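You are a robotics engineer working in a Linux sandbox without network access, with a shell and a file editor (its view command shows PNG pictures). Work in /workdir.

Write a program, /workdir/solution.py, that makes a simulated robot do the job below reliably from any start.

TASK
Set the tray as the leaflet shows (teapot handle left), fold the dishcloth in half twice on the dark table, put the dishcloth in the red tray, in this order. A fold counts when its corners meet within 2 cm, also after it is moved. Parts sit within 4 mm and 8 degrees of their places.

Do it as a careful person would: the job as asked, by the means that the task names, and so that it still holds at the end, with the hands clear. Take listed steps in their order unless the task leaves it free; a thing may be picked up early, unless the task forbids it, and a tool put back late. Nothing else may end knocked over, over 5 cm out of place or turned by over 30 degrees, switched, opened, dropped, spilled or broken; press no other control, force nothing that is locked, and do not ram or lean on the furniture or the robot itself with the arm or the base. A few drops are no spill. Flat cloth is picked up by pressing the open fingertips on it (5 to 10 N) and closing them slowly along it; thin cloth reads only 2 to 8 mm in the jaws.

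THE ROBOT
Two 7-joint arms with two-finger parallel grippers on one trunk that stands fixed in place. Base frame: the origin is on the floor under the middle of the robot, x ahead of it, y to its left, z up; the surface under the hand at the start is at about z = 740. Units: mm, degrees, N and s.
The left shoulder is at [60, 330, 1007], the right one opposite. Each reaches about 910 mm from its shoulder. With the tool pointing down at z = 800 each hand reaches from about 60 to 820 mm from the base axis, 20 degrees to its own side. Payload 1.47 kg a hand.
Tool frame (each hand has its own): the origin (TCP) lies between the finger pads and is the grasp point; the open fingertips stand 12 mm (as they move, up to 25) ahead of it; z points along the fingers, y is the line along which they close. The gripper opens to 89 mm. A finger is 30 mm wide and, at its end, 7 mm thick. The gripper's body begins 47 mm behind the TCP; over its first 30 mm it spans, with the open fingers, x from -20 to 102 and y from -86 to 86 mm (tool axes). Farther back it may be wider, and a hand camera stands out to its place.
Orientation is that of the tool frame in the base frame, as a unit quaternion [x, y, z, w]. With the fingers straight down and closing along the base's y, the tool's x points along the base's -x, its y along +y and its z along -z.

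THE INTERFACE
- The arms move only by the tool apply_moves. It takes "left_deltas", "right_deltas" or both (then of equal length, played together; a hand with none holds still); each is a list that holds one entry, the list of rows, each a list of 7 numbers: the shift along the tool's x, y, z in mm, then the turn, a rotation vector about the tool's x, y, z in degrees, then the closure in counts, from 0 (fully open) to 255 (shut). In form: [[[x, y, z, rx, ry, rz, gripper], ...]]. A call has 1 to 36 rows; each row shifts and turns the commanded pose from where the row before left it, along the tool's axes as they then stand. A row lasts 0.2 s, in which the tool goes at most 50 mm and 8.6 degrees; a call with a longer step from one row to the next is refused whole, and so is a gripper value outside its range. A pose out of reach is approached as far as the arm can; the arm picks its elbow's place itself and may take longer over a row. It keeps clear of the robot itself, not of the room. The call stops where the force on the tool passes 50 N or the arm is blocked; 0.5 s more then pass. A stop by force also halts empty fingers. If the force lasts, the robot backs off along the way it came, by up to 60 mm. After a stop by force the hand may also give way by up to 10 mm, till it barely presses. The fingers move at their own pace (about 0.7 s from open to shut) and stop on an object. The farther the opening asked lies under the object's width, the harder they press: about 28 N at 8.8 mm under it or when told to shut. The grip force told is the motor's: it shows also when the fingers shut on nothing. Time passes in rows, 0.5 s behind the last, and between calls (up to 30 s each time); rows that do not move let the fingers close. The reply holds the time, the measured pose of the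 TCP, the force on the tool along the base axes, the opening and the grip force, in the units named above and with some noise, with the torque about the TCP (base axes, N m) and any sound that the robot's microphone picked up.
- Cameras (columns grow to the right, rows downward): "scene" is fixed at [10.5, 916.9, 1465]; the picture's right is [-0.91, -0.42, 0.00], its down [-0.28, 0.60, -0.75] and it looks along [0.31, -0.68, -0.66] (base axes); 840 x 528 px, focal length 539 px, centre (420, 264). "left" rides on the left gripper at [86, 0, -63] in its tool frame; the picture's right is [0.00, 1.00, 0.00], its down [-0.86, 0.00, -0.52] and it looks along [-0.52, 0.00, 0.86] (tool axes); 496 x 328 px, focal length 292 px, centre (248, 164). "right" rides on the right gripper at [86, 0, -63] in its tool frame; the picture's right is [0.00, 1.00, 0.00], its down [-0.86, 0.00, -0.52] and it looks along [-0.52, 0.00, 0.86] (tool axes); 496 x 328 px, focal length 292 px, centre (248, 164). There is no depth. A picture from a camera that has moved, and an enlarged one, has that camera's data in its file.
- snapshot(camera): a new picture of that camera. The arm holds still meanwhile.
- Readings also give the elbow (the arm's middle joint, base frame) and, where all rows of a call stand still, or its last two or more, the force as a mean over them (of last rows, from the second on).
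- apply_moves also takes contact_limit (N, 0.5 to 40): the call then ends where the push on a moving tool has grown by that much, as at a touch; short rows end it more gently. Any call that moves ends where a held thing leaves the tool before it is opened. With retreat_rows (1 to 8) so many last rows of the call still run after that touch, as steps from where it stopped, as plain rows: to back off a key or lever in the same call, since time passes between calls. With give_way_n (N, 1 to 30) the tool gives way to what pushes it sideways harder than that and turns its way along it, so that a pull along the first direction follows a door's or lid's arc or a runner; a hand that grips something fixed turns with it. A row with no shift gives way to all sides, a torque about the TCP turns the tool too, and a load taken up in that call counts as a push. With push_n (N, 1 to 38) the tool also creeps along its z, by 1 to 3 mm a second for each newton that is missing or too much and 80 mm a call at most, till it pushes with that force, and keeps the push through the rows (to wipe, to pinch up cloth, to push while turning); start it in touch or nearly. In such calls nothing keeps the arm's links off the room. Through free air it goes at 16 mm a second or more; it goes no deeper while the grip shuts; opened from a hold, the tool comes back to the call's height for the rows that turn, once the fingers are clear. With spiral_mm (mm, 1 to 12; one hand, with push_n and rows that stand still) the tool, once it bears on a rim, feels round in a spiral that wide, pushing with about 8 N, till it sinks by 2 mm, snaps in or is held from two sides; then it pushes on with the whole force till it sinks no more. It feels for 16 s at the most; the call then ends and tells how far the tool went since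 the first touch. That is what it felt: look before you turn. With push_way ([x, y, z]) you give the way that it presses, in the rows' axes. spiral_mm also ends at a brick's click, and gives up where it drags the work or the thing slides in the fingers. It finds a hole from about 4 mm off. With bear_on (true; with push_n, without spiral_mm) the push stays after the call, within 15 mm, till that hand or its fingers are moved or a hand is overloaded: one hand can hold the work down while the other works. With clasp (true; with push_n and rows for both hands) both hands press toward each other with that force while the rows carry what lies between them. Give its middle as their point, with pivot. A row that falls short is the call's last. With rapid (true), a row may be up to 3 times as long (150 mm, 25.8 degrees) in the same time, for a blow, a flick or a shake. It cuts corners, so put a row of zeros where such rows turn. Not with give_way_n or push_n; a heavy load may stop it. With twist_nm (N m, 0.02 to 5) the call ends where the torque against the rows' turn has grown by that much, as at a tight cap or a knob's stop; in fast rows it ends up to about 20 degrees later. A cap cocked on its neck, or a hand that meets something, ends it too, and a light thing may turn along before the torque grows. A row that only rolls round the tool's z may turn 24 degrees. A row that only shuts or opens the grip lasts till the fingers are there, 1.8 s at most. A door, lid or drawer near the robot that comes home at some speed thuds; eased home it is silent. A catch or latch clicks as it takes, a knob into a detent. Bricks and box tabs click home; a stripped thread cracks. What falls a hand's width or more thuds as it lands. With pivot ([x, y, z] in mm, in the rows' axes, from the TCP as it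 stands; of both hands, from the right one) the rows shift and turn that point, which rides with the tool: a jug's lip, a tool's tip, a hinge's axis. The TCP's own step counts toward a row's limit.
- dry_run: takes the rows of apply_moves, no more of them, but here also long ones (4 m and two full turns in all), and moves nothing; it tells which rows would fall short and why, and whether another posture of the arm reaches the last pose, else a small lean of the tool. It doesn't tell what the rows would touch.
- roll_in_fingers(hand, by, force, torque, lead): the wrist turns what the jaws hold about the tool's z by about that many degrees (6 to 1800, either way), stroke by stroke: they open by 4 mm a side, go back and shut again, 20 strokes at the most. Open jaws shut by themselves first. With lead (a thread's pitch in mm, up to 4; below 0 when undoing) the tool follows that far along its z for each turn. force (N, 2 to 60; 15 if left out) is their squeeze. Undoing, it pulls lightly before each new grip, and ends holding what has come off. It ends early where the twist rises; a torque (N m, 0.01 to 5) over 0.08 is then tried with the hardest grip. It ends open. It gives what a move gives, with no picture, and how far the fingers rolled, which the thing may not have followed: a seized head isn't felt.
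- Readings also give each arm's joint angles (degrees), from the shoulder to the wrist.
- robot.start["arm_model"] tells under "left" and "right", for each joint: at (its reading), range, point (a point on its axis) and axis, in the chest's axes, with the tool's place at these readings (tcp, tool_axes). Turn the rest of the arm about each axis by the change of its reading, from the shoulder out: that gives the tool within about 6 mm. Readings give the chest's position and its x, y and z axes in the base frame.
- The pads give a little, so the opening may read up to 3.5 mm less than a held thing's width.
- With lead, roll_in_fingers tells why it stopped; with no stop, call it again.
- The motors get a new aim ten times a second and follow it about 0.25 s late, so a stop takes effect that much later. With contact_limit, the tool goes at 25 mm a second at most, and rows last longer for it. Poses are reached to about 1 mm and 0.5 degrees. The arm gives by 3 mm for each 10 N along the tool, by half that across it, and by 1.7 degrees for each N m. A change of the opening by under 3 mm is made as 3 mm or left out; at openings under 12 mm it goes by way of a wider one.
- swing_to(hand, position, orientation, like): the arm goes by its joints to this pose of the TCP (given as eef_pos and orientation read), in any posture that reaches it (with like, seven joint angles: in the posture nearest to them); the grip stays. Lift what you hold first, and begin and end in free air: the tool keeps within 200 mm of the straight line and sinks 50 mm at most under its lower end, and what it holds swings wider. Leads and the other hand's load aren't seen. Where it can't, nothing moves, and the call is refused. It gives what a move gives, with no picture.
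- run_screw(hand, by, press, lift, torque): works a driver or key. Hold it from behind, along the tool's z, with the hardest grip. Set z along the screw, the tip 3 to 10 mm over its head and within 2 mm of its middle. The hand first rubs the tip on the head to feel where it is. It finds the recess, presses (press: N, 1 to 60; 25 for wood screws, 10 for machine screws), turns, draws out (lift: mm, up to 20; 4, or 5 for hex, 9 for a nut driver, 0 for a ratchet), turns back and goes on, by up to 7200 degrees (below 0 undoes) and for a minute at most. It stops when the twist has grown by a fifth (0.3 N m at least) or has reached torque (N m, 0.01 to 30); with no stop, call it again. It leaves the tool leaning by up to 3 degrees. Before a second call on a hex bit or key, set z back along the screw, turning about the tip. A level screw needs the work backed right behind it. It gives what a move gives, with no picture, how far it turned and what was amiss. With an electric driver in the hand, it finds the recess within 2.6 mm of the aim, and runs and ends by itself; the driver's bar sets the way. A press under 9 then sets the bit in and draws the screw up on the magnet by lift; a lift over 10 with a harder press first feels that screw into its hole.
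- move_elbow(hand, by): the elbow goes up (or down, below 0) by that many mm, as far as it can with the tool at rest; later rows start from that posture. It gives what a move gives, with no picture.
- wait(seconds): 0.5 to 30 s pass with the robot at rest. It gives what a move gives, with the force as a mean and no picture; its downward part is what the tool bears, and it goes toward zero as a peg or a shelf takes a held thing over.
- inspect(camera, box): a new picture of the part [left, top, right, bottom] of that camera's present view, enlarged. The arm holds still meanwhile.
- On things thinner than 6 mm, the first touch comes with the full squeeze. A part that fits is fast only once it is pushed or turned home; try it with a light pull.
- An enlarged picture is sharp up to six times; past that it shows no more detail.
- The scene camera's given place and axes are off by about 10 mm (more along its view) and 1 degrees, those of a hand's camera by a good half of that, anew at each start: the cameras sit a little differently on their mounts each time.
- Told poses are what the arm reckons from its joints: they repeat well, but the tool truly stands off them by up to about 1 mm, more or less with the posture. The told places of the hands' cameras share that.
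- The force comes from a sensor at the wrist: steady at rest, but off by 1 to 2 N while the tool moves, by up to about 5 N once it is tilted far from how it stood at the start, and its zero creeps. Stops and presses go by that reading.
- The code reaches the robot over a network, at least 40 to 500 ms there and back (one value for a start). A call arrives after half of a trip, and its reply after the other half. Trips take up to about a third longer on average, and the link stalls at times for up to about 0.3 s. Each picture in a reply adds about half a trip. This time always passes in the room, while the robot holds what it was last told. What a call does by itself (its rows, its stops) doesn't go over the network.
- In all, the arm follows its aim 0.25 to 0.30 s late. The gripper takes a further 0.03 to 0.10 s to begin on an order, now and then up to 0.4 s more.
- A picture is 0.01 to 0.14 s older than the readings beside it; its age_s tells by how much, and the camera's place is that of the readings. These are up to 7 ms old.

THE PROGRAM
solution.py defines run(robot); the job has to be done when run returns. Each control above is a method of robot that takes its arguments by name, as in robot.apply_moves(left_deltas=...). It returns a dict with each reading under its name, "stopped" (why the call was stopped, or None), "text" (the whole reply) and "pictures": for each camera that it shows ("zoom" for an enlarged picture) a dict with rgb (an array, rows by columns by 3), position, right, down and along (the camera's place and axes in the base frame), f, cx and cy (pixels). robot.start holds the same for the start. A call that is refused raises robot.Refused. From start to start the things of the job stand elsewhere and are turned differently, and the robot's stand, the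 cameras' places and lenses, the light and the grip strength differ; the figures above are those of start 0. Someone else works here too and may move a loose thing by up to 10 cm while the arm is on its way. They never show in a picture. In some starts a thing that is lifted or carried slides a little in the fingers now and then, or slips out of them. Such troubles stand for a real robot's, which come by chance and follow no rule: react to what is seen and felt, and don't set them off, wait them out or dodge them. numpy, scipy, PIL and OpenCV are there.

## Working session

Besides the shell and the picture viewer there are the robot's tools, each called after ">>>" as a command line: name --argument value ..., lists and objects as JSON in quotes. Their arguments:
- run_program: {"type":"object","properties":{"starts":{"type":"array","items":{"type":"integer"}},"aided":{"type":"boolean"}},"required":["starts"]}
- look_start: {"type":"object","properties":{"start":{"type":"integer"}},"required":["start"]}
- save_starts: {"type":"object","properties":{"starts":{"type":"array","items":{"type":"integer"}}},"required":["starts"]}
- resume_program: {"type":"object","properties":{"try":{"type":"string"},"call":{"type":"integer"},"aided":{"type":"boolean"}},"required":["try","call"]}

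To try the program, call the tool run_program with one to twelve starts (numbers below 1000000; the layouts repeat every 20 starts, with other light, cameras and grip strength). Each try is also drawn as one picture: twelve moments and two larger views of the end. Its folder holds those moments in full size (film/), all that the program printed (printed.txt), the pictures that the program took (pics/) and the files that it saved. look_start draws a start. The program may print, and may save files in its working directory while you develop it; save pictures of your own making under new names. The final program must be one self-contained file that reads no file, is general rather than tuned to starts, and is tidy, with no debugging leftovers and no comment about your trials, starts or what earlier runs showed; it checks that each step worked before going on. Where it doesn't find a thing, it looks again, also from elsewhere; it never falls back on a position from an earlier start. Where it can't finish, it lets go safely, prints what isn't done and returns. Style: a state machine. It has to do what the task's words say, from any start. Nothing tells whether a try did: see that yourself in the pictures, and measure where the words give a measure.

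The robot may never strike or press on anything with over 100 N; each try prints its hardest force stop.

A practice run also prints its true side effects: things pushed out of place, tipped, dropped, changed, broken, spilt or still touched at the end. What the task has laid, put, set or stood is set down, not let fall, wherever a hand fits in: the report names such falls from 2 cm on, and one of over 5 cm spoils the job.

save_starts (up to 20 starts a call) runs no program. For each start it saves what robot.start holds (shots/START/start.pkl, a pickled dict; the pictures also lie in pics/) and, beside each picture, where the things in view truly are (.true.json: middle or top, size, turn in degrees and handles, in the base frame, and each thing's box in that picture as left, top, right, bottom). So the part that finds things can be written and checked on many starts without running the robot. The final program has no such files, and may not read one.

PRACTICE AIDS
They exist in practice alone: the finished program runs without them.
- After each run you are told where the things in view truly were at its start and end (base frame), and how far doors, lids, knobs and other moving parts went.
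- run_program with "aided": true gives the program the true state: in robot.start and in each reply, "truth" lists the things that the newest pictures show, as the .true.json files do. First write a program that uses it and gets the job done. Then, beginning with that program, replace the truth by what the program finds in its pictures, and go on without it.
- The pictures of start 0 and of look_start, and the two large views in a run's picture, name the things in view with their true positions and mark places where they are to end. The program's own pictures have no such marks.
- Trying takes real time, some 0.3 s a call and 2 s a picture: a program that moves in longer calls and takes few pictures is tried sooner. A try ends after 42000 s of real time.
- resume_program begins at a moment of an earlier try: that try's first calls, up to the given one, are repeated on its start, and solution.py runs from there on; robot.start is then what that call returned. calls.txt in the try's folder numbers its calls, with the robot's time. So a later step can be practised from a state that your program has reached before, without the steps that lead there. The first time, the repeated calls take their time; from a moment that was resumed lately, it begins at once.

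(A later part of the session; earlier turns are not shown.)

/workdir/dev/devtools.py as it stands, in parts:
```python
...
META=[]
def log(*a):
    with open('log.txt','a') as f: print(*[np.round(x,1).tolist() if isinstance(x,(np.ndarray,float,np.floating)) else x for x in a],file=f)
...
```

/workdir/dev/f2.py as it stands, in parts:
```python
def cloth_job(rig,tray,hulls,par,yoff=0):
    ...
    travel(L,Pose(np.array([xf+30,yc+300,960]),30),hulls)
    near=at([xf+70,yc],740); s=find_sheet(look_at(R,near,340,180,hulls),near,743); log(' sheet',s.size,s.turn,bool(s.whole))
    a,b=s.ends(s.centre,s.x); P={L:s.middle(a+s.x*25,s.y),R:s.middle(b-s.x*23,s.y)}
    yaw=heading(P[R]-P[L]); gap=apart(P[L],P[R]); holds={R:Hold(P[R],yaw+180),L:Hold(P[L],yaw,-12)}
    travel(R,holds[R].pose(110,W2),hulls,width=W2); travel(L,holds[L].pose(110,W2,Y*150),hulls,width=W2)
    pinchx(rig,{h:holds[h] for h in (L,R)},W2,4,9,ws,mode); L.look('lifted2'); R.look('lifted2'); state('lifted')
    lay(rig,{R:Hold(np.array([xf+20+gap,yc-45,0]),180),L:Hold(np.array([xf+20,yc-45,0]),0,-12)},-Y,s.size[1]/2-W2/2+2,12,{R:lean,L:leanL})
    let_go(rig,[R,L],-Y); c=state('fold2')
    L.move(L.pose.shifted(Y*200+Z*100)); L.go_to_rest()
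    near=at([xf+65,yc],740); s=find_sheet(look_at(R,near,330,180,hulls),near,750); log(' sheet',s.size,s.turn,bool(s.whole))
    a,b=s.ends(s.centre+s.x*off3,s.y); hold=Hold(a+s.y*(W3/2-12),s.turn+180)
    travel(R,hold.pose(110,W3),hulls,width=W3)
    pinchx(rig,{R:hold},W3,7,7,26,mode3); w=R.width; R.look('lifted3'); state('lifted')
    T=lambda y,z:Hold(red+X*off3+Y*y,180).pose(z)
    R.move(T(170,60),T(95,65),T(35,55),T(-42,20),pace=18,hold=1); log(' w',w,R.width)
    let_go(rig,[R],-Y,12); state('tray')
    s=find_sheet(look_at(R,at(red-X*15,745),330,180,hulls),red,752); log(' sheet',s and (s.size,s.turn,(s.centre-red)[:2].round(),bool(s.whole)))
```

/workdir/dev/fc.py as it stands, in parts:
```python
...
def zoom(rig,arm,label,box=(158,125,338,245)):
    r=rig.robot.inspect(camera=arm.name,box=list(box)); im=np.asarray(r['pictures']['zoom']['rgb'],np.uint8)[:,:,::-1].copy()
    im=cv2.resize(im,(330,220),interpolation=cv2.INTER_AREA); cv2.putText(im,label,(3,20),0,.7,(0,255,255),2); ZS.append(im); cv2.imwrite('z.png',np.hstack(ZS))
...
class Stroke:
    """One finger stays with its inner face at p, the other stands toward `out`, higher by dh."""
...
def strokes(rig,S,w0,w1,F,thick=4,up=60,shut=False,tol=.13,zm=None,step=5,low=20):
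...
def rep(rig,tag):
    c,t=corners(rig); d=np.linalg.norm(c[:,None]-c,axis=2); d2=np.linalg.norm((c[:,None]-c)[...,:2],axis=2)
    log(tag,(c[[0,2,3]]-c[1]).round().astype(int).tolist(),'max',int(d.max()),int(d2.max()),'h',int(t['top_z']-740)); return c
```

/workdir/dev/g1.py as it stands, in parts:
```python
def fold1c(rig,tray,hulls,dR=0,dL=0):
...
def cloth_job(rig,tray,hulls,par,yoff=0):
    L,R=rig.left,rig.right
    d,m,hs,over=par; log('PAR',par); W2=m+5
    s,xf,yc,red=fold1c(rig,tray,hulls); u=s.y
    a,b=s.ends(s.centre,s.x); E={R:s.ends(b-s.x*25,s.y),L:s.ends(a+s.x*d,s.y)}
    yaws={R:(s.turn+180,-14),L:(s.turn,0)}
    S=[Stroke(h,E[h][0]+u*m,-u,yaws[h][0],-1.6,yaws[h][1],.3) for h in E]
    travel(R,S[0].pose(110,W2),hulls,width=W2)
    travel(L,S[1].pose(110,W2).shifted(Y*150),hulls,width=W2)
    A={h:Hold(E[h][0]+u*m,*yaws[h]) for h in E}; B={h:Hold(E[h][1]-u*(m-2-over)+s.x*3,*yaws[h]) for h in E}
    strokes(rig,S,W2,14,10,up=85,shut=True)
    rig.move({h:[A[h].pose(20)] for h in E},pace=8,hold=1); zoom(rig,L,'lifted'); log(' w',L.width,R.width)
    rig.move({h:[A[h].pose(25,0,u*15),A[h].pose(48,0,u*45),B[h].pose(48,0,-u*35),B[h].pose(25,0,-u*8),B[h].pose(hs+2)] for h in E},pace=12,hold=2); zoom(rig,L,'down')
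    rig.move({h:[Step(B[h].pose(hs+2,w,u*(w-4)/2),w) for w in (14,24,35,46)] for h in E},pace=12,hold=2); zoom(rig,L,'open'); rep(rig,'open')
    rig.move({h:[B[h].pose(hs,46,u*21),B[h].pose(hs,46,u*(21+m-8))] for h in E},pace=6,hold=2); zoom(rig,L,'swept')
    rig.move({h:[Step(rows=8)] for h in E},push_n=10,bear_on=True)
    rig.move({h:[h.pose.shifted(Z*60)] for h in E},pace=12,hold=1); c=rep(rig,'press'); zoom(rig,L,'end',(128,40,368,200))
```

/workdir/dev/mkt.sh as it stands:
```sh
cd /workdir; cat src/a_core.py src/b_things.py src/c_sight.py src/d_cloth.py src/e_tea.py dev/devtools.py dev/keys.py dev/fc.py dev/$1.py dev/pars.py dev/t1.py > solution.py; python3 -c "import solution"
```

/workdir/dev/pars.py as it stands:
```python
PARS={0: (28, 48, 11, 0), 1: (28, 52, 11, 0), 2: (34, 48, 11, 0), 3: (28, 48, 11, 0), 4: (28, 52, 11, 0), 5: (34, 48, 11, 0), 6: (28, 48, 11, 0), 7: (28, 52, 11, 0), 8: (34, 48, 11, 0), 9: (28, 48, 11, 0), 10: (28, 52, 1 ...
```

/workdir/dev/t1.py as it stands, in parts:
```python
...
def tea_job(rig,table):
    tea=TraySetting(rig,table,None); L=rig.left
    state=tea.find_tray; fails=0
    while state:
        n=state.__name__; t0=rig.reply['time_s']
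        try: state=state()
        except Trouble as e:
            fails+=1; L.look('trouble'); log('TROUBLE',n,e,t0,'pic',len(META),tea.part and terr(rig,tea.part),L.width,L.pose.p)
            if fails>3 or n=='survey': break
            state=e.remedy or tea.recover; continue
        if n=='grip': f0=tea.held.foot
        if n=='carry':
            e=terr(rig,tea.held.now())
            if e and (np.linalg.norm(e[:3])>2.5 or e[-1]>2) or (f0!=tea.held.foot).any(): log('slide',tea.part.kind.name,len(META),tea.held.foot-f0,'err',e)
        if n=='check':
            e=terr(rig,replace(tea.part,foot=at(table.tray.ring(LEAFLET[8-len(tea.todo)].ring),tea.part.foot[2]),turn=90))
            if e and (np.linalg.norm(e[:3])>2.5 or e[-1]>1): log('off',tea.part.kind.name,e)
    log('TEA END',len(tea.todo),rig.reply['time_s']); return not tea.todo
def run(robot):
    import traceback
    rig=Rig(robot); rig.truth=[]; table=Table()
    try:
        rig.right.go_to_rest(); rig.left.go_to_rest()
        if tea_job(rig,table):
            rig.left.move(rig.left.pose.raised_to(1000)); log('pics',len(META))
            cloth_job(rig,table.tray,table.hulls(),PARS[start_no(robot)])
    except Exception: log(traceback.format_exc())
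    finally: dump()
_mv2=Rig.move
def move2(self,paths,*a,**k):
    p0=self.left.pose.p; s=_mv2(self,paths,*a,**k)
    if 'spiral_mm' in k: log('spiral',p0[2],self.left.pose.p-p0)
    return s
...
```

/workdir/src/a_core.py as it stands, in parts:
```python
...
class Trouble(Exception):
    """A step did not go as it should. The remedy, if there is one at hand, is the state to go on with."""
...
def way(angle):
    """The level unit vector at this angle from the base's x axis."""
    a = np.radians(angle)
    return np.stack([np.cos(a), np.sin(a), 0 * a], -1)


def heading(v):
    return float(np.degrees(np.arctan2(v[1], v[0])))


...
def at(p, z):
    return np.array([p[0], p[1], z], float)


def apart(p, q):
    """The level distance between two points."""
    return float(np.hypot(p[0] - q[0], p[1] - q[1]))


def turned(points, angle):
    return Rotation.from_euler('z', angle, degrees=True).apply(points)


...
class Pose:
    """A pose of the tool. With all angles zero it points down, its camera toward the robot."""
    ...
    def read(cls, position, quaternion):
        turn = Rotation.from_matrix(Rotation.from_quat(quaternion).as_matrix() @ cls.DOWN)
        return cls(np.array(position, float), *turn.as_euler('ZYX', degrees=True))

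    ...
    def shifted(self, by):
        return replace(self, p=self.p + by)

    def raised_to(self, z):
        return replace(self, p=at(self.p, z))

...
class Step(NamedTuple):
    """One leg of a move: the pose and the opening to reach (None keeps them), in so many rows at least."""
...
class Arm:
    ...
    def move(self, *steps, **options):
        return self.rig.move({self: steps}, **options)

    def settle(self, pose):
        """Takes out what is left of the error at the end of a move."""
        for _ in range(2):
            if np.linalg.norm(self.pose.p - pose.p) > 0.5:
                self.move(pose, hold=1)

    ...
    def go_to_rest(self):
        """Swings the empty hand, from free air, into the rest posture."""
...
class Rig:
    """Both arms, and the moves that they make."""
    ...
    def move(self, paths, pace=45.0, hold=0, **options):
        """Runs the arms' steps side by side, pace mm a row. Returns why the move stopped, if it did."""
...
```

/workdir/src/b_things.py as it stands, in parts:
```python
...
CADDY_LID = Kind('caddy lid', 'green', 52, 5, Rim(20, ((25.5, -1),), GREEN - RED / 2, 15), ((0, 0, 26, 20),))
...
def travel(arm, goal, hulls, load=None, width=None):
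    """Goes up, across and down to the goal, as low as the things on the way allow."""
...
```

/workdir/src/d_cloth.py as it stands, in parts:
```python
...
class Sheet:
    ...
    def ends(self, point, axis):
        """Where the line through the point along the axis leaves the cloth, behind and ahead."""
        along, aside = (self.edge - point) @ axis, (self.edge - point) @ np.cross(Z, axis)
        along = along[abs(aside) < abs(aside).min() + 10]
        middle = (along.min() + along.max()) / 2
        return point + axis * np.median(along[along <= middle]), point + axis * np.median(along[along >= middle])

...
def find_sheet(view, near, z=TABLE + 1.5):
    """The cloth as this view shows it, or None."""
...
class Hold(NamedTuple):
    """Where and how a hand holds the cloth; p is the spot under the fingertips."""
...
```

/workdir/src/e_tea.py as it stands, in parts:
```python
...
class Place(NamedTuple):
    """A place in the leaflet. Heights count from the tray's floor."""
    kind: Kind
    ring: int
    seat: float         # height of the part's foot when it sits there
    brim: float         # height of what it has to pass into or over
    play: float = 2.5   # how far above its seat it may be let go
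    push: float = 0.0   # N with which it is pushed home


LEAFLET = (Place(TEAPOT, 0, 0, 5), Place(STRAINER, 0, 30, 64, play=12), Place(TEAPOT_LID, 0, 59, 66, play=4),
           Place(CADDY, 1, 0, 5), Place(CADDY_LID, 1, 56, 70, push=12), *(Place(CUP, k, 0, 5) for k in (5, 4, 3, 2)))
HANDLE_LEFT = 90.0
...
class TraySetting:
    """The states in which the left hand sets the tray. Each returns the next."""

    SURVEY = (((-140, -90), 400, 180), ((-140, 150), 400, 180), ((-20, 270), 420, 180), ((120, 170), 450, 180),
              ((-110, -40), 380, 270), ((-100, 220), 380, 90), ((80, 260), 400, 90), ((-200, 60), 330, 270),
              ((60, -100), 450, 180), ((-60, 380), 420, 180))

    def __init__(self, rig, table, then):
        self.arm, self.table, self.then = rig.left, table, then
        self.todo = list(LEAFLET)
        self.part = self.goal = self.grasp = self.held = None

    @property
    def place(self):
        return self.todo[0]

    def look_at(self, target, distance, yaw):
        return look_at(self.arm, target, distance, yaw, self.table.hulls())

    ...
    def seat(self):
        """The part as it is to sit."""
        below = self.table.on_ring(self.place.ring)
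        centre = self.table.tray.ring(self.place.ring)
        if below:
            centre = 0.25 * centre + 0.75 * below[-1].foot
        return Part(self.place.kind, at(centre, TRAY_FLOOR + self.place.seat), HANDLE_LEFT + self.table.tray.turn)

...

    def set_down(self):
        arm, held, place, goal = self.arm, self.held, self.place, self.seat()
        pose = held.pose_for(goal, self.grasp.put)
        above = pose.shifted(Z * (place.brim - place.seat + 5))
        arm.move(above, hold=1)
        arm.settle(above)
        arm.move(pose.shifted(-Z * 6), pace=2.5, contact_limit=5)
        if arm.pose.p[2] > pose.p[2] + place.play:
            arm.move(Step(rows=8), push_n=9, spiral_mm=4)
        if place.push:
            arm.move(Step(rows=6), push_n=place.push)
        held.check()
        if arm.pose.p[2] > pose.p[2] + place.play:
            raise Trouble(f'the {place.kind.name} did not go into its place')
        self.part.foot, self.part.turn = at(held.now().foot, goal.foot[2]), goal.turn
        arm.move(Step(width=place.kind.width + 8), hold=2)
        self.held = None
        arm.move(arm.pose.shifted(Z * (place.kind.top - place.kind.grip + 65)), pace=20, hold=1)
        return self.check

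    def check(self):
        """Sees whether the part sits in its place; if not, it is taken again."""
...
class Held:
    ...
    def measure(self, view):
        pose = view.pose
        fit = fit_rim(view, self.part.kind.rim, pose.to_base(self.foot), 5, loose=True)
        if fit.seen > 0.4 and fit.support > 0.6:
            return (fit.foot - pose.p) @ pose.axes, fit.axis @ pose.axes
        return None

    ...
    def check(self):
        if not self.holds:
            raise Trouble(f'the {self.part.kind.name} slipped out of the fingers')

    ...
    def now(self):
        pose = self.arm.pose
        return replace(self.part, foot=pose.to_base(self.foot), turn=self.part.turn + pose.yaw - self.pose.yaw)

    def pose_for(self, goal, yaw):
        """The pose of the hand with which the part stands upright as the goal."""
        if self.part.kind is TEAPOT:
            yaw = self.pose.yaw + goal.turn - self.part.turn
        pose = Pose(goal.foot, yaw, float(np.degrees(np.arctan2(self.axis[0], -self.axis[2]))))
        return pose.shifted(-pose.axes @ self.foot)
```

```bash
cd /workdir && python3 - <<'EOF'
s=open('src/e_tea.py').read()
def between(a,b,new):
    global s
    s=s[:s.index(a)]+new+s[s.index(b):]
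s=s.replace("play: float = 2.5   # how far above its seat it may be let go","play: float = 2.5   # how far above its seat the hand may feel a touch when it has gone in")
s=s.replace("Place(CADDY_LID, 1, 56, 70, push=12), *(","Place(CADDY_LID, 1, 56, 70, play=11, push=15),\n           *(")
s=s.replace("fit.seen > 0.4 and fit.support > 0.6","fit.seen > 0.4 and fit.support > 0.84")
s=s.replace('''((60, -100), 450, 180), ((-60, 380), 420, 180))
''','''((60, -100), 450, 180), ((-60, 380), 420, 180))
    PROBES = [0 * X] + [r * way(a) for r, angles in ((2.4, (0, 180, 90, 270)), (4.8, range(0, 360, 45)), (7.2, (0, 180)))
                        for a in angles]
''')
between("    def set_down(self)","        self.part.foot, self.part.turn = at(held",'''    def set_down(self):
        """Lowers the part till it touches; where it lands on the brim, it is lifted and tried a little aside."""
        arm, held, place, goal = self.arm, self.held, self.place, self.seat()
        for shift in self.PROBES:
            pose = held.pose_for(goal, self.grasp.put).shifted(turned(shift, self.grasp.put))
            above = pose.shifted(Z * (place.brim - place.seat + 5))
            arm.move(arm.pose.raised_to(max(arm.pose.p[2], above.p[2])), above, hold=1)
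            arm.settle(above)
            arm.move(pose.shifted(-Z * 6), pace=2.5, contact_limit=5)
            held.check()
            if arm.pose.p[2] < pose.p[2] + place.play:
                break
        else:
            raise Trouble(f'the {place.kind.name} did not go into its place')
        if place.push:
            arm.move(Step(rows=10), push_n=place.push)
''')
s=s.replace("self.part.foot, self.part.turn = at(held.now().foot, goal.foot[2]), goal.turn","self.part.foot, self.part.turn = goal.foot, goal.turn")
open('src/e_tea.py','w').write(s)
s=open('dev/t1.py').read()
s=s.replace("    if 'spiral_mm' in k: log('spiral',p0[2],self.left.pose.p-p0)","    if k.get('contact_limit')==5: PUTS.append(round(self.left.pose.p[2]-paths[self.left][0].p[2]-6))").replace("_mv2=Rig.move","_mv2=Rig.move; PUTS=[]").replace("log('TEA END',len(tea.todo),rig.reply['time_s'])","log('TEA END',len(tea.todo),rig.reply['time_s'],PUTS)").replace("; log('pics',len(META))","; log(' pics',len(META))")
open('dev/t1.py','w').write(s)
s=open('dev/g1.py').read()
s=s.replace("d,m,hs,over=par;","d,m,hs,over,dL,W3=par;").replace("fold1c(rig,tray,hulls); u=s.y","""fold1c(rig,tray,hulls,-1,dL)
    p,q=[s.ends(s.centre+s.y*k,s.x)[1] for k in (-100,100)]; s.turn=heading(q-p)-90; s.x,s.y=way(s.turn),way(s.turn+90); u=s.y
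    log(' len',[round(apart(*s.ends(s.centre+s.y*k,s.x))) for k in (-115,115)])""")
s=s.replace("a,b=s.ends(s.centre,s.x); E=","a,b=s.ends(s.centre-u*105,s.x); E=").replace("+s.x*3,",",")
s=s.replace("; rep(rig,'open')","").replace("; zoom(rig,L,'swept')","")
s+='''    L.move(L.pose.shifted(Y*200+Z*100)); L.go_to_rest()
    near=at([xf+65,yc+70],740); s=find_sheet(look_at(R,near,330,180,hulls),near,746); log(' sheet',s.size,s.turn,bool(s.whole)); zoom(rig,R,'stack',(100,10,400,210))
    a,b=s.ends(s.centre,s.y); st=Stroke(R,a+s.y*(W3-12),-s.y,s.turn+180,-3,0,.3)
    travel(R,st.pose(110,W3),hulls,width=W3); R.move(st.pose(45,W3))
    g=Hold(b-s.y*24-s.x*25,s.turn+270,-20); travel(L,g.pose(100,60,Y*60),hulls,width=60); L.move(g.pose(50,60),g.pose(10,60),pace=15,hold=1); L.move(Step(rows=4),push_n=6,bear_on=True); rep(rig,'pinned')
    strokes(rig,[st],W3,20,8,thick=8,up=45,shut=True); rep(rig,'pinched'); L.move(L.pose.shifted(Z*20),L.pose.shifted(Z*110+Y*40),Step(Pose(L.pose.p+Z*170+Y*200,L.pose.yaw,0))); R.move(R.pose.shifted(Z*25),pace=10,hold=1); w=R.width
    T=lambda y,z:Hold(red+Y*y,180).pose(z)
    R.move(T(170,55),T(95,60),T(35,50),T(-30,35),T(-55,20),pace=15,hold=1); log(' w',w,R.width); rep(rig,'down')
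    R.move(Step(width=30),Step(rows=2),R.pose.shifted(Z*70),pace=15); rep(rig,'TRAY')
    s=find_sheet(look_at(R,at(red-X*15,745),330,180,hulls),red,752); log(' sheet',s and (s.size.round().tolist(),round(s.turn),(s.centre-red)[:2].round().tolist(),bool(s.whole))); zoom(rig,R,'tray',(80,0,416,224))
'''
open('dev/g1.py','w').write(s)
P={k:([22,27][k%2],[48,52][k//2%2],11,3,[-5,-8][k//4%2],[44,56][k%3==0]) for k in range(20)}
open('/workdir/dev/pars.py','w').write(f'PARS={P}\n')
EOF
sh dev/mkt.sh g1
```

```text
(no output)
```

>>> run_program --starts '[113,114,116,117,118,119,120,121,122,123]' --aided true

```text
start 113: the program ran to its end; ended at 499 s after 288 calls; force stops 0; side effects: none; picture: runs/047_start113/film.png
truly, at the start (base frame, mm): clay teapot middle [390.0, 189.0, 772.0], turned 8.0 degrees; tea strainer middle [340.0, 51.0, 758.0], turned 86.0 degrees; teapot lid middle [352.0, -31.0, 756.0], turned 77.0 degrees; green tea caddy middle [459.0, 329.0, 775.0], turned 45.0 degrees; caddy lid middle [443.0, -57.0, 750.0], turned 99.0 degrees; tasting cup middle [448.0, 44.0, 765.0], turned -40.0 degrees; tasting cup middle [720.0, 437.0, 765.0], turned 57.0 degrees; tasting cup middle [565.0, 303.0, 765.0], turned 85.0 degrees; tasting cup middle [360.0, 340.0, 765.0], turned -176.0 degrees; dishcloth middle [511.0, -225.0, 741.0], its own corners [[339.0, -79.0, 741.0], [333.0, -352.0, 741.0], [676.0, -365.0, 741.0], [681.0, -92.0, 742.0]], 100% lying open; dark table top [630.0, -100.0, 740.0], turned -90.0 degrees; towel basket top [500.0, -500.0, 745.0], turned -90.0 degrees; bamboo tea tray middle [585.0, 125.0, 748.0], turned -90.0 degrees; red tray middle [500.0, -500.0, 755.0], turned -90.0 degrees
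truly, at the end (base frame, mm): clay teapot middle [633.0, 170.0, 780.0], turned 175.0 degrees; tea strainer middle [619.0, 144.0, 796.0], turned 50.0 degrees; teapot lid middle [619.0, 144.0, 823.0], turned 137.0 degrees; green tea caddy middle [625.0, 36.0, 783.0], turned -24.0 degrees; caddy lid middle [626.0, 36.0, 814.0], turned 119.0 degrees; tasting cup middle [533.0, 28.0, 773.0], turned -30.0 degrees; tasting cup middle [533.0, 221.0, 773.0], turned 137.0 degrees; tasting cup middle [533.0, 93.0, 773.0], turned -25.0 degrees; tasting cup middle [533.0, 157.0, 773.0], turned 133.0 degrees; dishcloth middle [499.0, -496.0, 749.0], its own corners [[427.0, -413.0, 746.0], [415.0, -426.0, 748.0], [418.0, -444.0, 758.0], [423.0, -439.0, 746.0]], 29% lying open; dark table top [630.0, -100.0, 740.0], turned -90.0 degrees; towel basket top [500.0, -500.0, 745.0], turned -90.0 degrees; red tray middle [500.0, -500.0, 755.0], turned -90.0 degrees; bamboo tea tray middle [585.0, 125.0, 748.0], turned -90.0 degrees; tea tray leaflet middle [807.0, 31.0, 873.0], turned -84.0 degrees

start 114: the program ran to its end; ended at 657 s after 361 calls; force stops 1, the hardest at 50 N; side effects: none; picture: runs/047_start114/film.png
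truly, at the start (base frame, mm): clay teapot middle [271.0, 303.0, 772.0], turned 4.0 degrees; tea strainer middle [247.0, 175.0, 758.0], turned 94.0 degrees; teapot lid middle [251.0, 65.0, 756.0], turned 104.0 degrees; green tea caddy middle [336.0, 170.0, 775.0], turned 93.0 degrees; caddy lid middle [352.0, 73.0, 750.0], turned 79.0 degrees; tasting cup middle [304.0, 457.0, 765.0], turned 5.0 degrees; tasting cup middle [396.0, 458.0, 765.0], turned 99.0 degrees; tasting cup middle [493.0, 534.0, 765.0], turned 172.0 degrees; tasting cup middle [624.0, 448.0, 765.0], turned 69.0 degrees; dishcloth middle [389.0, -141.0, 741.0], its own corners [[216.0, 5.0, 741.0], [211.0, -268.0, 741.0], [554.0, -279.0, 741.0], [559.0, -6.0, 742.0]], 100% lying open; dark table top [530.0, 0.0, 740.0], turned -90.0 degrees; towel basket top [400.0, -400.0, 745.0], turned -90.0 degrees; red end cap middle [400.0, 785.0, 753.0], turned 90.0 degrees; red end cap middle [400.0, 840.0, 753.0], turned 90.0 degrees; orange offer flag middle [480.0, 800.0, 773.0], turned -90.0 degrees; spacer tube middle [430.0, 910.0, 766.0], turned 90.0 degrees
truly, at the end (base frame, mm): clay teapot middle [531.0, 272.0, 780.0], turned 180.0 degrees; tea strainer middle [518.0, 245.0, 796.0], turned 125.0 degrees; teapot lid middle [519.0, 244.0, 823.0], turned 175.0 degrees; green tea caddy middle [525.0, 136.0, 783.0], turned 84.0 degrees; caddy lid middle [525.0, 136.0, 814.0], turned 69.0 degrees; tasting cup middle [432.0, 193.0, 773.0], turned -124.0 degrees; tasting cup middle [433.0, 128.0, 773.0], turned 49.0 degrees; tasting cup middle [432.0, 321.0, 773.0], turned -128.0 degrees; tasting cup middle [433.0, 257.0, 773.0], turned -153.0 degrees; dishcloth middle [403.0, -402.0, 750.0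], its own corners [[317.0, -335.0, 748.0], [331.0, -326.0, 746.0], [330.0, -337.0, 752.0], [328.0, -339.0, 746.0]], 27% lying open; dark table top [530.0, 0.0, 740.0], turned -90.0 degrees; towel basket top [400.0, -400.0, 745.0], turned -90.0 degrees; bamboo tea tray middle [485.0, 225.0, 748.0], turned -90.0 degrees; red tray middle [400.0, -400.0, 755.0], turned -90.0 degrees; tea tray leaflet middle [719.0, 121.0, 873.0], turned -100.0 degrees

start 116: the program ran to its end; ended at 464 s after 253 calls; force stops 0; side effects: none; picture: runs/047_start116/film.png
truly, at the start (base frame, mm): clay teapot middle [411.0, 280.0, 772.0], turned -1.0 degrees; tea strainer middle [344.0, 159.0, 758.0], turned 100.0 degrees; teapot lid middle [352.0, 78.0, 756.0], turned 87.0 degrees; green tea caddy middle [447.0, 143.0, 775.0], turned 93.0 degrees; caddy lid middle [433.0, 55.0, 750.0], turned 81.0 degrees; tasting cup middle [353.0, 433.0, 765.0], turned 66.0 degrees; tasting cup middle [583.0, 520.0, 765.0], turned -10.0 degrees; tasting cup middle [582.0, 414.0, 765.0], turned -98.0 degrees; tasting cup middle [445.0, 468.0, 765.0], turned -119.0 degrees; dishcloth middle [528.0, -133.0, 741.0], its own corners [[346.0, 1.0, 741.0], [359.0, -272.0, 741.0], [702.0, -261.0, 741.0], [689.0, 12.0, 742.0]], 100% lying open; dark table top [630.0, 0.0, 740.0], turned -90.0 degrees; towel basket top [500.0, -400.0, 745.0], turned -90.0 degrees; bamboo tea tray middle [585.0, 225.0, 748.0], turned -90.0 degrees; red tray middle [500.0, -400.0, 755.0], turned -90.0 degrees
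truly, at the end (base frame, mm): clay teapot middle [633.0, 271.0, 780.0], turned 178.0 degrees; tea strainer middle [619.0, 245.0, 796.0], turned 120.0 degrees; teapot lid middle [619.0, 245.0, 823.0], turned -173.0 degrees; green tea caddy middle [626.0, 137.0, 783.0], turned 83.0 degrees; caddy lid middle [627.0, 137.0, 814.0], turned 103.0 degrees; tasting cup middle [533.0, 257.0, 773.0], turned 176.0 degrees; tasting cup middle [533.0, 320.0, 773.0], turned 60.0 degrees; tasting cup middle [533.0, 128.0, 773.0], turned -128.0 degrees; tasting cup middle [534.0, 193.0, 773.0], turned 120.0 degrees; dishcloth middle [490.0, -408.0, 750.0], its own corners [[405.0, -343.0, 746.0], [396.0, -379.0, 747.0], [388.0, -386.0, 749.0], [403.0, -357.0, 746.0]], 29% lying open; dark table top [630.0, 0.0, 740.0], turned -90.0 degrees; towel basket top [500.0, -400.0, 745.0], turned -90.0 degrees; red tray middle [500.0, -400.0, 755.0], turned -90.0 degrees; bamboo tea tray middle [585.0, 225.0, 748.0], turned -90.0 degrees

start 117: the program ran to its end; ended at 99 s after 33 calls; force stops 0; side effects: none; picture: runs/047_start117/film.png
truly, at the start (base frame, mm): clay teapot middle [320.0, 373.0, 772.0], turned 178.0 degrees; tea strainer middle [251.0, 240.0, 758.0], turned 31.0 degrees; teapot lid middle [259.0, 61.0, 756.0], turned 88.0 degrees; green tea caddy middle [299.0, 145.0, 775.0], turned 61.0 degrees; caddy lid middle [342.0, 68.0, 750.0], turned 90.0 degrees; tasting cup middle [366.0, 506.0, 765.0], turned -35.0 degrees; tasting cup middle [478.0, 514.0, 765.0], turned -155.0 degrees; tasting cup middle [459.0, 422.0, 765.0], turned -156.0 degrees; tasting cup middle [706.0, 375.0, 765.0], turned 77.0 degrees; dishcloth middle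 [437.0, -129.0, 741.0], its own corners [[260.0, 13.0, 741.0], [261.0, -261.0, 741.0], [605.0, -265.0, 741.0], [603.0, 9.0, 742.0]], 100% lying open; dark table top [530.0, 0.0, 740.0], turned -90.0 degrees; bamboo tea tray middle [485.0, 225.0, 748.0], turned -90.0 degrees; tea tray leaflet middle [718.0, 90.0, 873.0], turned -96.0 degrees; red tray middle [400.0, -400.0, 755.0], turned -90.0 degrees
truly, at the end (base frame, mm): clay teapot middle [320.0, 373.0, 772.0], turned 178.0 degrees; tea strainer middle [251.0, 240.0, 758.0], turned 31.0 degrees; teapot lid middle [259.0, 61.0, 756.0], turned 88.0 degrees; green tea caddy middle [299.0, 145.0, 775.0], turned 61.0 degrees; caddy lid middle [342.0, 68.0, 750.0], turned 90.0 degrees; tasting cup middle [366.0, 506.0, 765.0], turned -35.0 degrees; tasting cup middle [478.0, 514.0, 765.0], turned -155.0 degrees; tasting cup middle [459.0, 422.0, 765.0], turned -156.0 degrees; tasting cup middle [706.0, 375.0, 765.0], turned 77.0 degrees; dishcloth middle [437.0, -129.0, 741.0], its own corners [[260.0, 13.0, 741.0], [261.0, -261.0, 741.0], [605.0, -265.0, 741.0], [603.0, 9.0, 742.0]], 100% lying open; dark table top [530.0, 0.0, 740.0], turned -90.0 degrees; towel basket top [400.0, -400.0, 745.0], turned -90.0 degrees; red tray middle [400.0, -400.0, 755.0], turned -90.0 degrees; red end cap middle [400.0, 785.0, 753.0], turned 90.0 degrees; orange offer flag middle [480.0, 800.0, 773.0], turned -90.0 degrees; red end cap middle [400.0, 840.0, 753.0], turned 90.0 degrees

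start 118: the program ran to its end; ended at 618 s after 298 calls; force stops 0; side effects: none; picture: runs/047_start118/film.png
truly, at the start (base frame, mm): clay teapot middle [393.0, 223.0, 772.0], turned -93.0 degrees; tea strainer middle [355.0, 73.0, 758.0], turned 76.0 degrees; teapot lid middle [366.0, -45.0, 756.0], turned 94.0 degrees; green tea caddy middle [455.0, 119.0, 775.0], turned 0.0 degrees; caddy lid middle [442.0, -32.0, 750.0], turned 90.0 degrees; tasting cup middle [500.0, 327.0, 765.0], turned 2.0 degrees; tasting cup middle [337.0, 438.0, 765.0], turned -24.0 degrees; tasting cup middle [567.0, 440.0, 765.0], turned 68.0 degrees; tasting cup middle [484.0, 415.0, 765.0], turned -104.0 degrees; dishcloth middle [469.0, -234.0, 741.0], its own corners [[301.0, -83.0, 741.0], [287.0, -356.0, 741.0], [630.0, -379.0, 741.0], [643.0, -105.0, 742.0]], 100% lying open; dark table top [630.0, -100.0, 740.0], turned -90.0 degrees; towel basket top [500.0, -500.0, 745.0], turned -90.0 degrees; bamboo tea tray middle [585.0, 125.0, 748.0], turned -90.0 degrees; red tray middle [500.0, -500.0, 755.0], turned -90.0 degrees
truly, at the end (base frame, mm): clay teapot middle [633.0, 171.0, 780.0], turned 179.0 degrees; tea strainer middle [620.0, 144.0, 796.0], turned 127.0 degrees; teapot lid middle [620.0, 143.0, 823.0], turned 125.0 degrees; green tea caddy middle [625.0, 36.0, 783.0], turned -10.0 degrees; caddy lid middle [625.0, 36.0, 814.0], turned 92.0 degrees; tasting cup middle [532.0, 29.0, 773.0], turned -52.0 degrees; tasting cup middle [533.0, 222.0, 773.0], turned 46.0 degrees; tasting cup middle [534.0, 157.0, 773.0], turned 8.0 degrees; tasting cup middle [533.0, 92.0, 773.0], turned 146.0 degrees; dishcloth middle [507.0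, -504.0, 750.0], its own corners [[419.0, -432.0, 747.0], [432.0, -425.0, 749.0], [448.0, -458.0, 767.0], [432.0, -436.0, 746.0]], 28% lying open; dark table top [630.0, -100.0, 740.0], turned -90.0 degrees; towel basket top [500.0, -500.0, 745.0], turned -90.0 degrees; red tray middle [500.0, -500.0, 755.0], turned -90.0 degrees; bamboo tea tray middle [585.0, 125.0, 748.0], turned -90.0 degrees

start 119: the program ran to its end; ended at 477 s after 250 calls; force stops 0; side effects: none; picture: runs/047_start119/film.png
truly, at the start (base frame, mm): clay teapot middle [387.0, 286.0, 772.0], turned 165.0 degrees; tea strainer middle [362.0, 157.0, 758.0], turned 91.0 degrees; teapot lid middle [331.0, 69.0, 756.0], turned 98.0 degrees; green tea caddy middle [448.0, 158.0, 775.0], turned 94.0 degrees; caddy lid middle [415.0, 41.0, 750.0], turned -2.0 degrees; tasting cup middle [335.0, 411.0, 765.0], turned 88.0 degrees; tasting cup middle [352.0, 527.0, 765.0], turned -109.0 degrees; tasting cup middle [557.0, 454.0, 765.0], turned -63.0 degrees; tasting cup middle [703.0, 424.0, 765.0], turned -118.0 degrees; dishcloth middle [489.0, -126.0, 741.0], its own corners [[316.0, 20.0, 741.0], [311.0, -253.0, 741.0], [654.0, -265.0, 741.0], [659.0, 9.0, 742.0]], 100% lying open; dark table top [630.0, 0.0, 740.0], turned -90.0 degrees; towel basket top [500.0, -400.0, 745.0], turned -90.0 degrees; bamboo tea tray middle [585.0, 225.0, 748.0], turned -90.0 degrees; red tray middle [500.0, -400.0, 755.0], turned -90.0 degrees
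truly, at the end (base frame, mm): clay teapot middle [632.0, 271.0, 780.0], turned -179.0 degrees; tea strainer middle [620.0, 244.0, 796.0], turned 110.0 degrees; teapot lid middle [621.0, 244.0, 823.0], turned 128.0 degrees; green tea caddy middle [626.0, 137.0, 783.0], turned 71.0 degrees; caddy lid middle [626.0, 136.0, 814.0], turned 15.0 degrees; tasting cup middle [533.0, 256.0, 773.0], turned 18.0 degrees; tasting cup middle [532.0, 321.0, 773.0], turned -49.0 degrees; tasting cup middle [533.0, 128.0, 773.0], turned -93.0 degrees; tasting cup middle [533.0, 193.0, 773.0], turned 62.0 degrees; dishcloth middle [505.0, -414.0, 749.0], its own corners [[418.0, -340.0, 748.0], [434.0, -342.0, 759.0], [427.0, -364.0, 750.0], [429.0, -345.0, 746.0]], 27% lying open; dark table top [630.0, 0.0, 740.0], turned -90.0 degrees; towel basket top [500.0, -400.0, 745.0], turned -90.0 degrees; red tray middle [500.0, -400.0, 755.0], turned -90.0 degrees; bamboo tea tray middle [585.0, 225.0, 748.0], turned -90.0 degrees

start 120: the program ran to its end; ended at 427 s after 243 calls; force stops 0; side effects: none; picture: runs/047_start120/film.png
truly, at the start (base frame, mm): clay teapot middle [306.0, 307.0, 772.0], turned 4.0 degrees; tea strainer middle [249.0, 138.0, 758.0], turned 90.0 degrees; teapot lid middle [247.0, 55.0, 756.0], turned 78.0 degrees; green tea caddy middle [328.0, 168.0, 775.0], turned 87.0 degrees; caddy lid middle [338.0, 66.0, 750.0], turned 70.0 degrees; tasting cup middle [541.0, 437.0, 765.0], turned 134.0 degrees; tasting cup middle [255.0, 472.0, 765.0], turned -59.0 degrees; tasting cup middle [371.0, 447.0, 765.0], turned 74.0 degrees; tasting cup middle [432.0, 537.0, 765.0], turned -119.0 degrees; dishcloth middle [378.0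, -133.0, 741.0], its own corners [[205.0, 13.0, 741.0], [200.0, -261.0, 741.0], [543.0, -273.0, 741.0], [548.0, 1.0, 742.0]], 100% lying open; dark table top [530.0, 0.0, 740.0], turned -90.0 degrees; towel basket top [400.0, -400.0, 745.0], turned -90.0 degrees; bamboo tea tray middle [485.0, 225.0, 748.0], turned -90.0 degrees; red tray middle [400.0, -400.0, 755.0], turned -90.0 degrees; tea tray leaflet middle [755.0, 148.0, 873.0], turned -90.0 degrees
truly, at the end (base frame, mm): clay teapot middle [532.0, 272.0, 780.0], turned 180.0 degrees; tea strainer middle [519.0, 245.0, 796.0], turned 98.0 degrees; teapot lid middle [519.0, 246.0, 823.0], turned 138.0 degrees; green tea caddy middle [526.0, 138.0, 783.0], turned 77.0 degrees; caddy lid middle [526.0, 138.0, 814.0], turned 81.0 degrees; tasting cup middle [433.0, 194.0, 773.0], turned 15.0 degrees; tasting cup middle [433.0, 258.0, 773.0], turned 31.0 degrees; tasting cup middle [432.0, 130.0, 773.0], turned 24.0 degrees; tasting cup middle [433.0, 322.0, 773.0], turned -59.0 degrees; dishcloth middle [407.0, -413.0, 752.0], its own corners [[362.0, -327.0, 746.0], [314.0, -382.0, 748.0], [326.0, -371.0, 765.0], [322.0, -347.0, 746.0]], 28% lying open; dark table top [530.0, 0.0, 740.0], turned -90.0 degrees; towel basket top [400.0, -400.0, 745.0], turned -90.0 degrees; bamboo tea tray middle [485.0, 225.0, 748.0], turned -90.0 degrees; red tray middle [400.0, -400.0, 755.0], turned -90.0 degrees; tea tray leaflet middle [755.0, 148.0, 873.0], turned -90.0 degrees

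start 121: the program ran to its end; ended at 696 s after 384 calls; force stops 0; side effects: none; picture: runs/047_start121/film.png
truly, at the start (base frame, mm): clay teapot middle [367.0, 294.0, 772.0], turned 1.0 degrees; tea strainer middle [361.0, 162.0, 758.0], turned 104.0 degrees; teapot lid middle [327.0, 77.0, 756.0], turned 90.0 degrees; green tea caddy middle [452.0, 164.0, 775.0], turned 94.0 degrees; caddy lid middle [431.0, 60.0, 750.0], turned 97.0 degrees; tasting cup middle [380.0, 542.0, 765.0], turned 46.0 degrees; tasting cup middle [772.0, 397.0, 765.0], turned 54.0 degrees; tasting cup middle [527.0, 416.0, 765.0], turned 47.0 degrees; tasting cup middle [376.0, 451.0, 765.0], turned -14.0 degrees; dishcloth middle [466.0, -130.0, 741.0], its own corners [[286.0, 7.0, 741.0], [295.0, -266.0, 741.0], [638.0, -261.0, 741.0], [629.0, 12.0, 742.0]], 100% lying open; dark table top [630.0, 0.0, 740.0], turned -90.0 degrees; bamboo tea tray middle [585.0, 225.0, 748.0], turned -90.0 degrees; red tray middle [500.0, -400.0, 755.0], turned -90.0 degrees
truly, at the end (base frame, mm): clay teapot middle [633.0, 270.0, 780.0], turned 176.0 degrees; tea strainer middle [618.0, 244.0, 796.0], turned 127.0 degrees; teapot lid middle [618.0, 244.0, 823.0], turned -159.0 degrees; green tea caddy middle [627.0, 136.0, 783.0], turned 75.0 degrees; caddy lid middle [627.0, 136.0, 814.0], turned 118.0 degrees; tasting cup middle [532.0, 320.0, 773.0], turned 107.0 degrees; tasting cup middle [533.0, 256.0, 773.0], turned 53.0 degrees; tasting cup middle [534.0, 128.0, 773.0], turned 18.0 degrees; tasting cup middle [534.0, 191.0, 773.0], turned -126.0 degrees; dishcloth middle [508.0, -414.0, 750.0], its own corners [[457.0, -325.0, 746.0], [432.0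, -353.0, 748.0], [434.0, -350.0, 758.0], [429.0, -340.0, 746.0]], 29% lying open; dark table top [630.0, 0.0, 740.0], turned -90.0 degrees; towel basket top [500.0, -400.0, 745.0], turned -90.0 degrees; red tray middle [500.0, -400.0, 755.0], turned -90.0 degrees; bamboo tea tray middle [586.0, 224.0, 748.0], turned -90.0 degrees

start 122: the program ran to its end; ended at 431 s after 252 calls; force stops 0; side effects: none; picture: runs/047_start122/film.png
truly, at the start (base frame, mm): clay teapot middle [375.0, 211.0, 772.0], turned -2.0 degrees; tea strainer middle [344.0, 62.0, 758.0], turned 84.0 degrees; teapot lid middle [353.0, -33.0, 756.0], turned 116.0 degrees; green tea caddy middle [441.0, 55.0, 775.0], turned 96.0 degrees; caddy lid middle [507.0, -53.0, 750.0], turned 87.0 degrees; tasting cup middle [590.0, 319.0, 765.0], turned 133.0 degrees; tasting cup middle [591.0, 432.0, 765.0], turned -9.0 degrees; tasting cup middle [502.0, 367.0, 765.0], turned 27.0 degrees; tasting cup middle [339.0, 375.0, 765.0], turned -117.0 degrees; dishcloth middle [491.0, -248.0, 741.0], its own corners [[317.0, -104.0, 741.0], [314.0, -377.0, 741.0], [657.0, -386.0, 741.0], [660.0, -112.0, 742.0]], 100% lying open; dark table top [630.0, -100.0, 740.0], turned -90.0 degrees; towel basket top [500.0, -500.0, 745.0], turned -90.0 degrees; bamboo tea tray middle [585.0, 125.0, 748.0], turned -90.0 degrees
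truly, at the end (base frame, mm): clay teapot middle [632.0, 171.0, 780.0], turned 179.0 degrees; tea strainer middle [619.0, 144.0, 796.0], turned 104.0 degrees; teapot lid middle [619.0, 143.0, 823.0], turned -174.0 degrees; green tea caddy middle [626.0, 37.0, 783.0], turned 96.0 degrees; caddy lid middle [626.0, 36.0, 814.0], turned 138.0 degrees; tasting cup middle [533.0, 30.0, 773.0], turned 103.0 degrees; tasting cup middle [533.0, 157.0, 773.0], turned -69.0 degrees; tasting cup middle [533.0, 93.0, 773.0], turned -83.0 degrees; tasting cup middle [532.0, 221.0, 773.0], turned -37.0 degrees; dishcloth middle [504.0, -506.0, 750.0], its own corners [[425.0, -425.0, 748.0], [437.0, -430.0, 749.0], [427.0, -450.0, 756.0], [428.0, -431.0, 746.0]], 28% lying open; dark table top [630.0, -100.0, 740.0], turned -90.0 degrees; towel basket top [500.0, -500.0, 745.0], turned -90.0 degrees; red tray middle [500.0, -500.0, 755.0], turned -90.0 degrees; bamboo tea tray middle [585.0, 125.0, 748.0], turned -90.0 degrees; tea tray leaflet middle [826.0, 163.0, 873.0], turned -94.0 degrees

start 123: the program ran to its end; ended at 516 s after 278 calls; force stops 0; side effects: none; picture: runs/047_start123/film.png
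truly, at the start (base frame, mm): clay teapot middle [343.0, 243.0, 772.0], turned 0.0 degrees; tea strainer middle [280.0, 108.0, 758.0], turned 87.0 degrees; teapot lid middle [292.0, 17.0, 756.0], turned 76.0 degrees; green tea caddy middle [379.0, 102.0, 775.0], turned -90.0 degrees; caddy lid middle [397.0, 19.0, 750.0], turned 89.0 degrees; tasting cup middle [561.0, 428.0, 765.0], turned 93.0 degrees; tasting cup middle [354.0, 486.0, 765.0], turned -78.0 degrees; tasting cup middle [367.0, 405.0, 765.0], turned -51.0 degrees; tasting cup middle [637.0, 383.0, 765.0], turned -152.0 degrees; dishcloth middle [498.0, -190.0, 741.0], its own corners [[325.0, -43.0, 741.0], [320.0, -317.0, 741.0], [663.0, -329.0, 741.0], [668.0, -55.0, 742.0]], 100% lying open; dark table top [580.0, -50.0, 740.0], turned -90.0 degrees; bamboo tea tray middle [535.0, 175.0, 748.0], turned -90.0 degrees; red tray middle [450.0, -450.0, 755.0], turned -90.0 degrees
truly, at the end (base frame, mm): clay teapot middle [582.0, 221.0, 780.0], turned 179.0 degrees; tea strainer middle [569.0, 195.0, 796.0], turned 117.0 degrees; teapot lid middle [570.0, 194.0, 823.0], turned 156.0 degrees; green tea caddy middle [574.0, 87.0, 783.0], turned -90.0 degrees; caddy lid middle [575.0, 86.0, 815.0], turned 78.0 degrees; tasting cup middle [483.0, 207.0, 773.0], turned 33.0 degrees; tasting cup middle [484.0, 271.0, 773.0], turned -19.0 degrees; tasting cup middle [483.0, 144.0, 773.0], turned 148.0 degrees; tasting cup middle [482.0, 79.0, 773.0], turned 27.0 degrees; dishcloth middle [451.0, -470.0, 751.0], its own corners [[368.0, -395.0, 747.0], [359.0, -436.0, 746.0], [356.0, -442.0, 750.0], [365.0, -411.0, 746.0]], 29% lying open; dark table top [580.0, -50.0, 740.0], turned -90.0 degrees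; towel basket top [450.0, -450.0, 745.0], turned -90.0 degrees; bamboo tea tray middle [535.0, 175.0, 748.0], turned -90.0 degrees; red tray middle [450.0, -450.0, 755.0], turned -90.0 degrees; tea tray leaflet middle [799.0, 195.0, 873.0], turned -89.0 degrees
```

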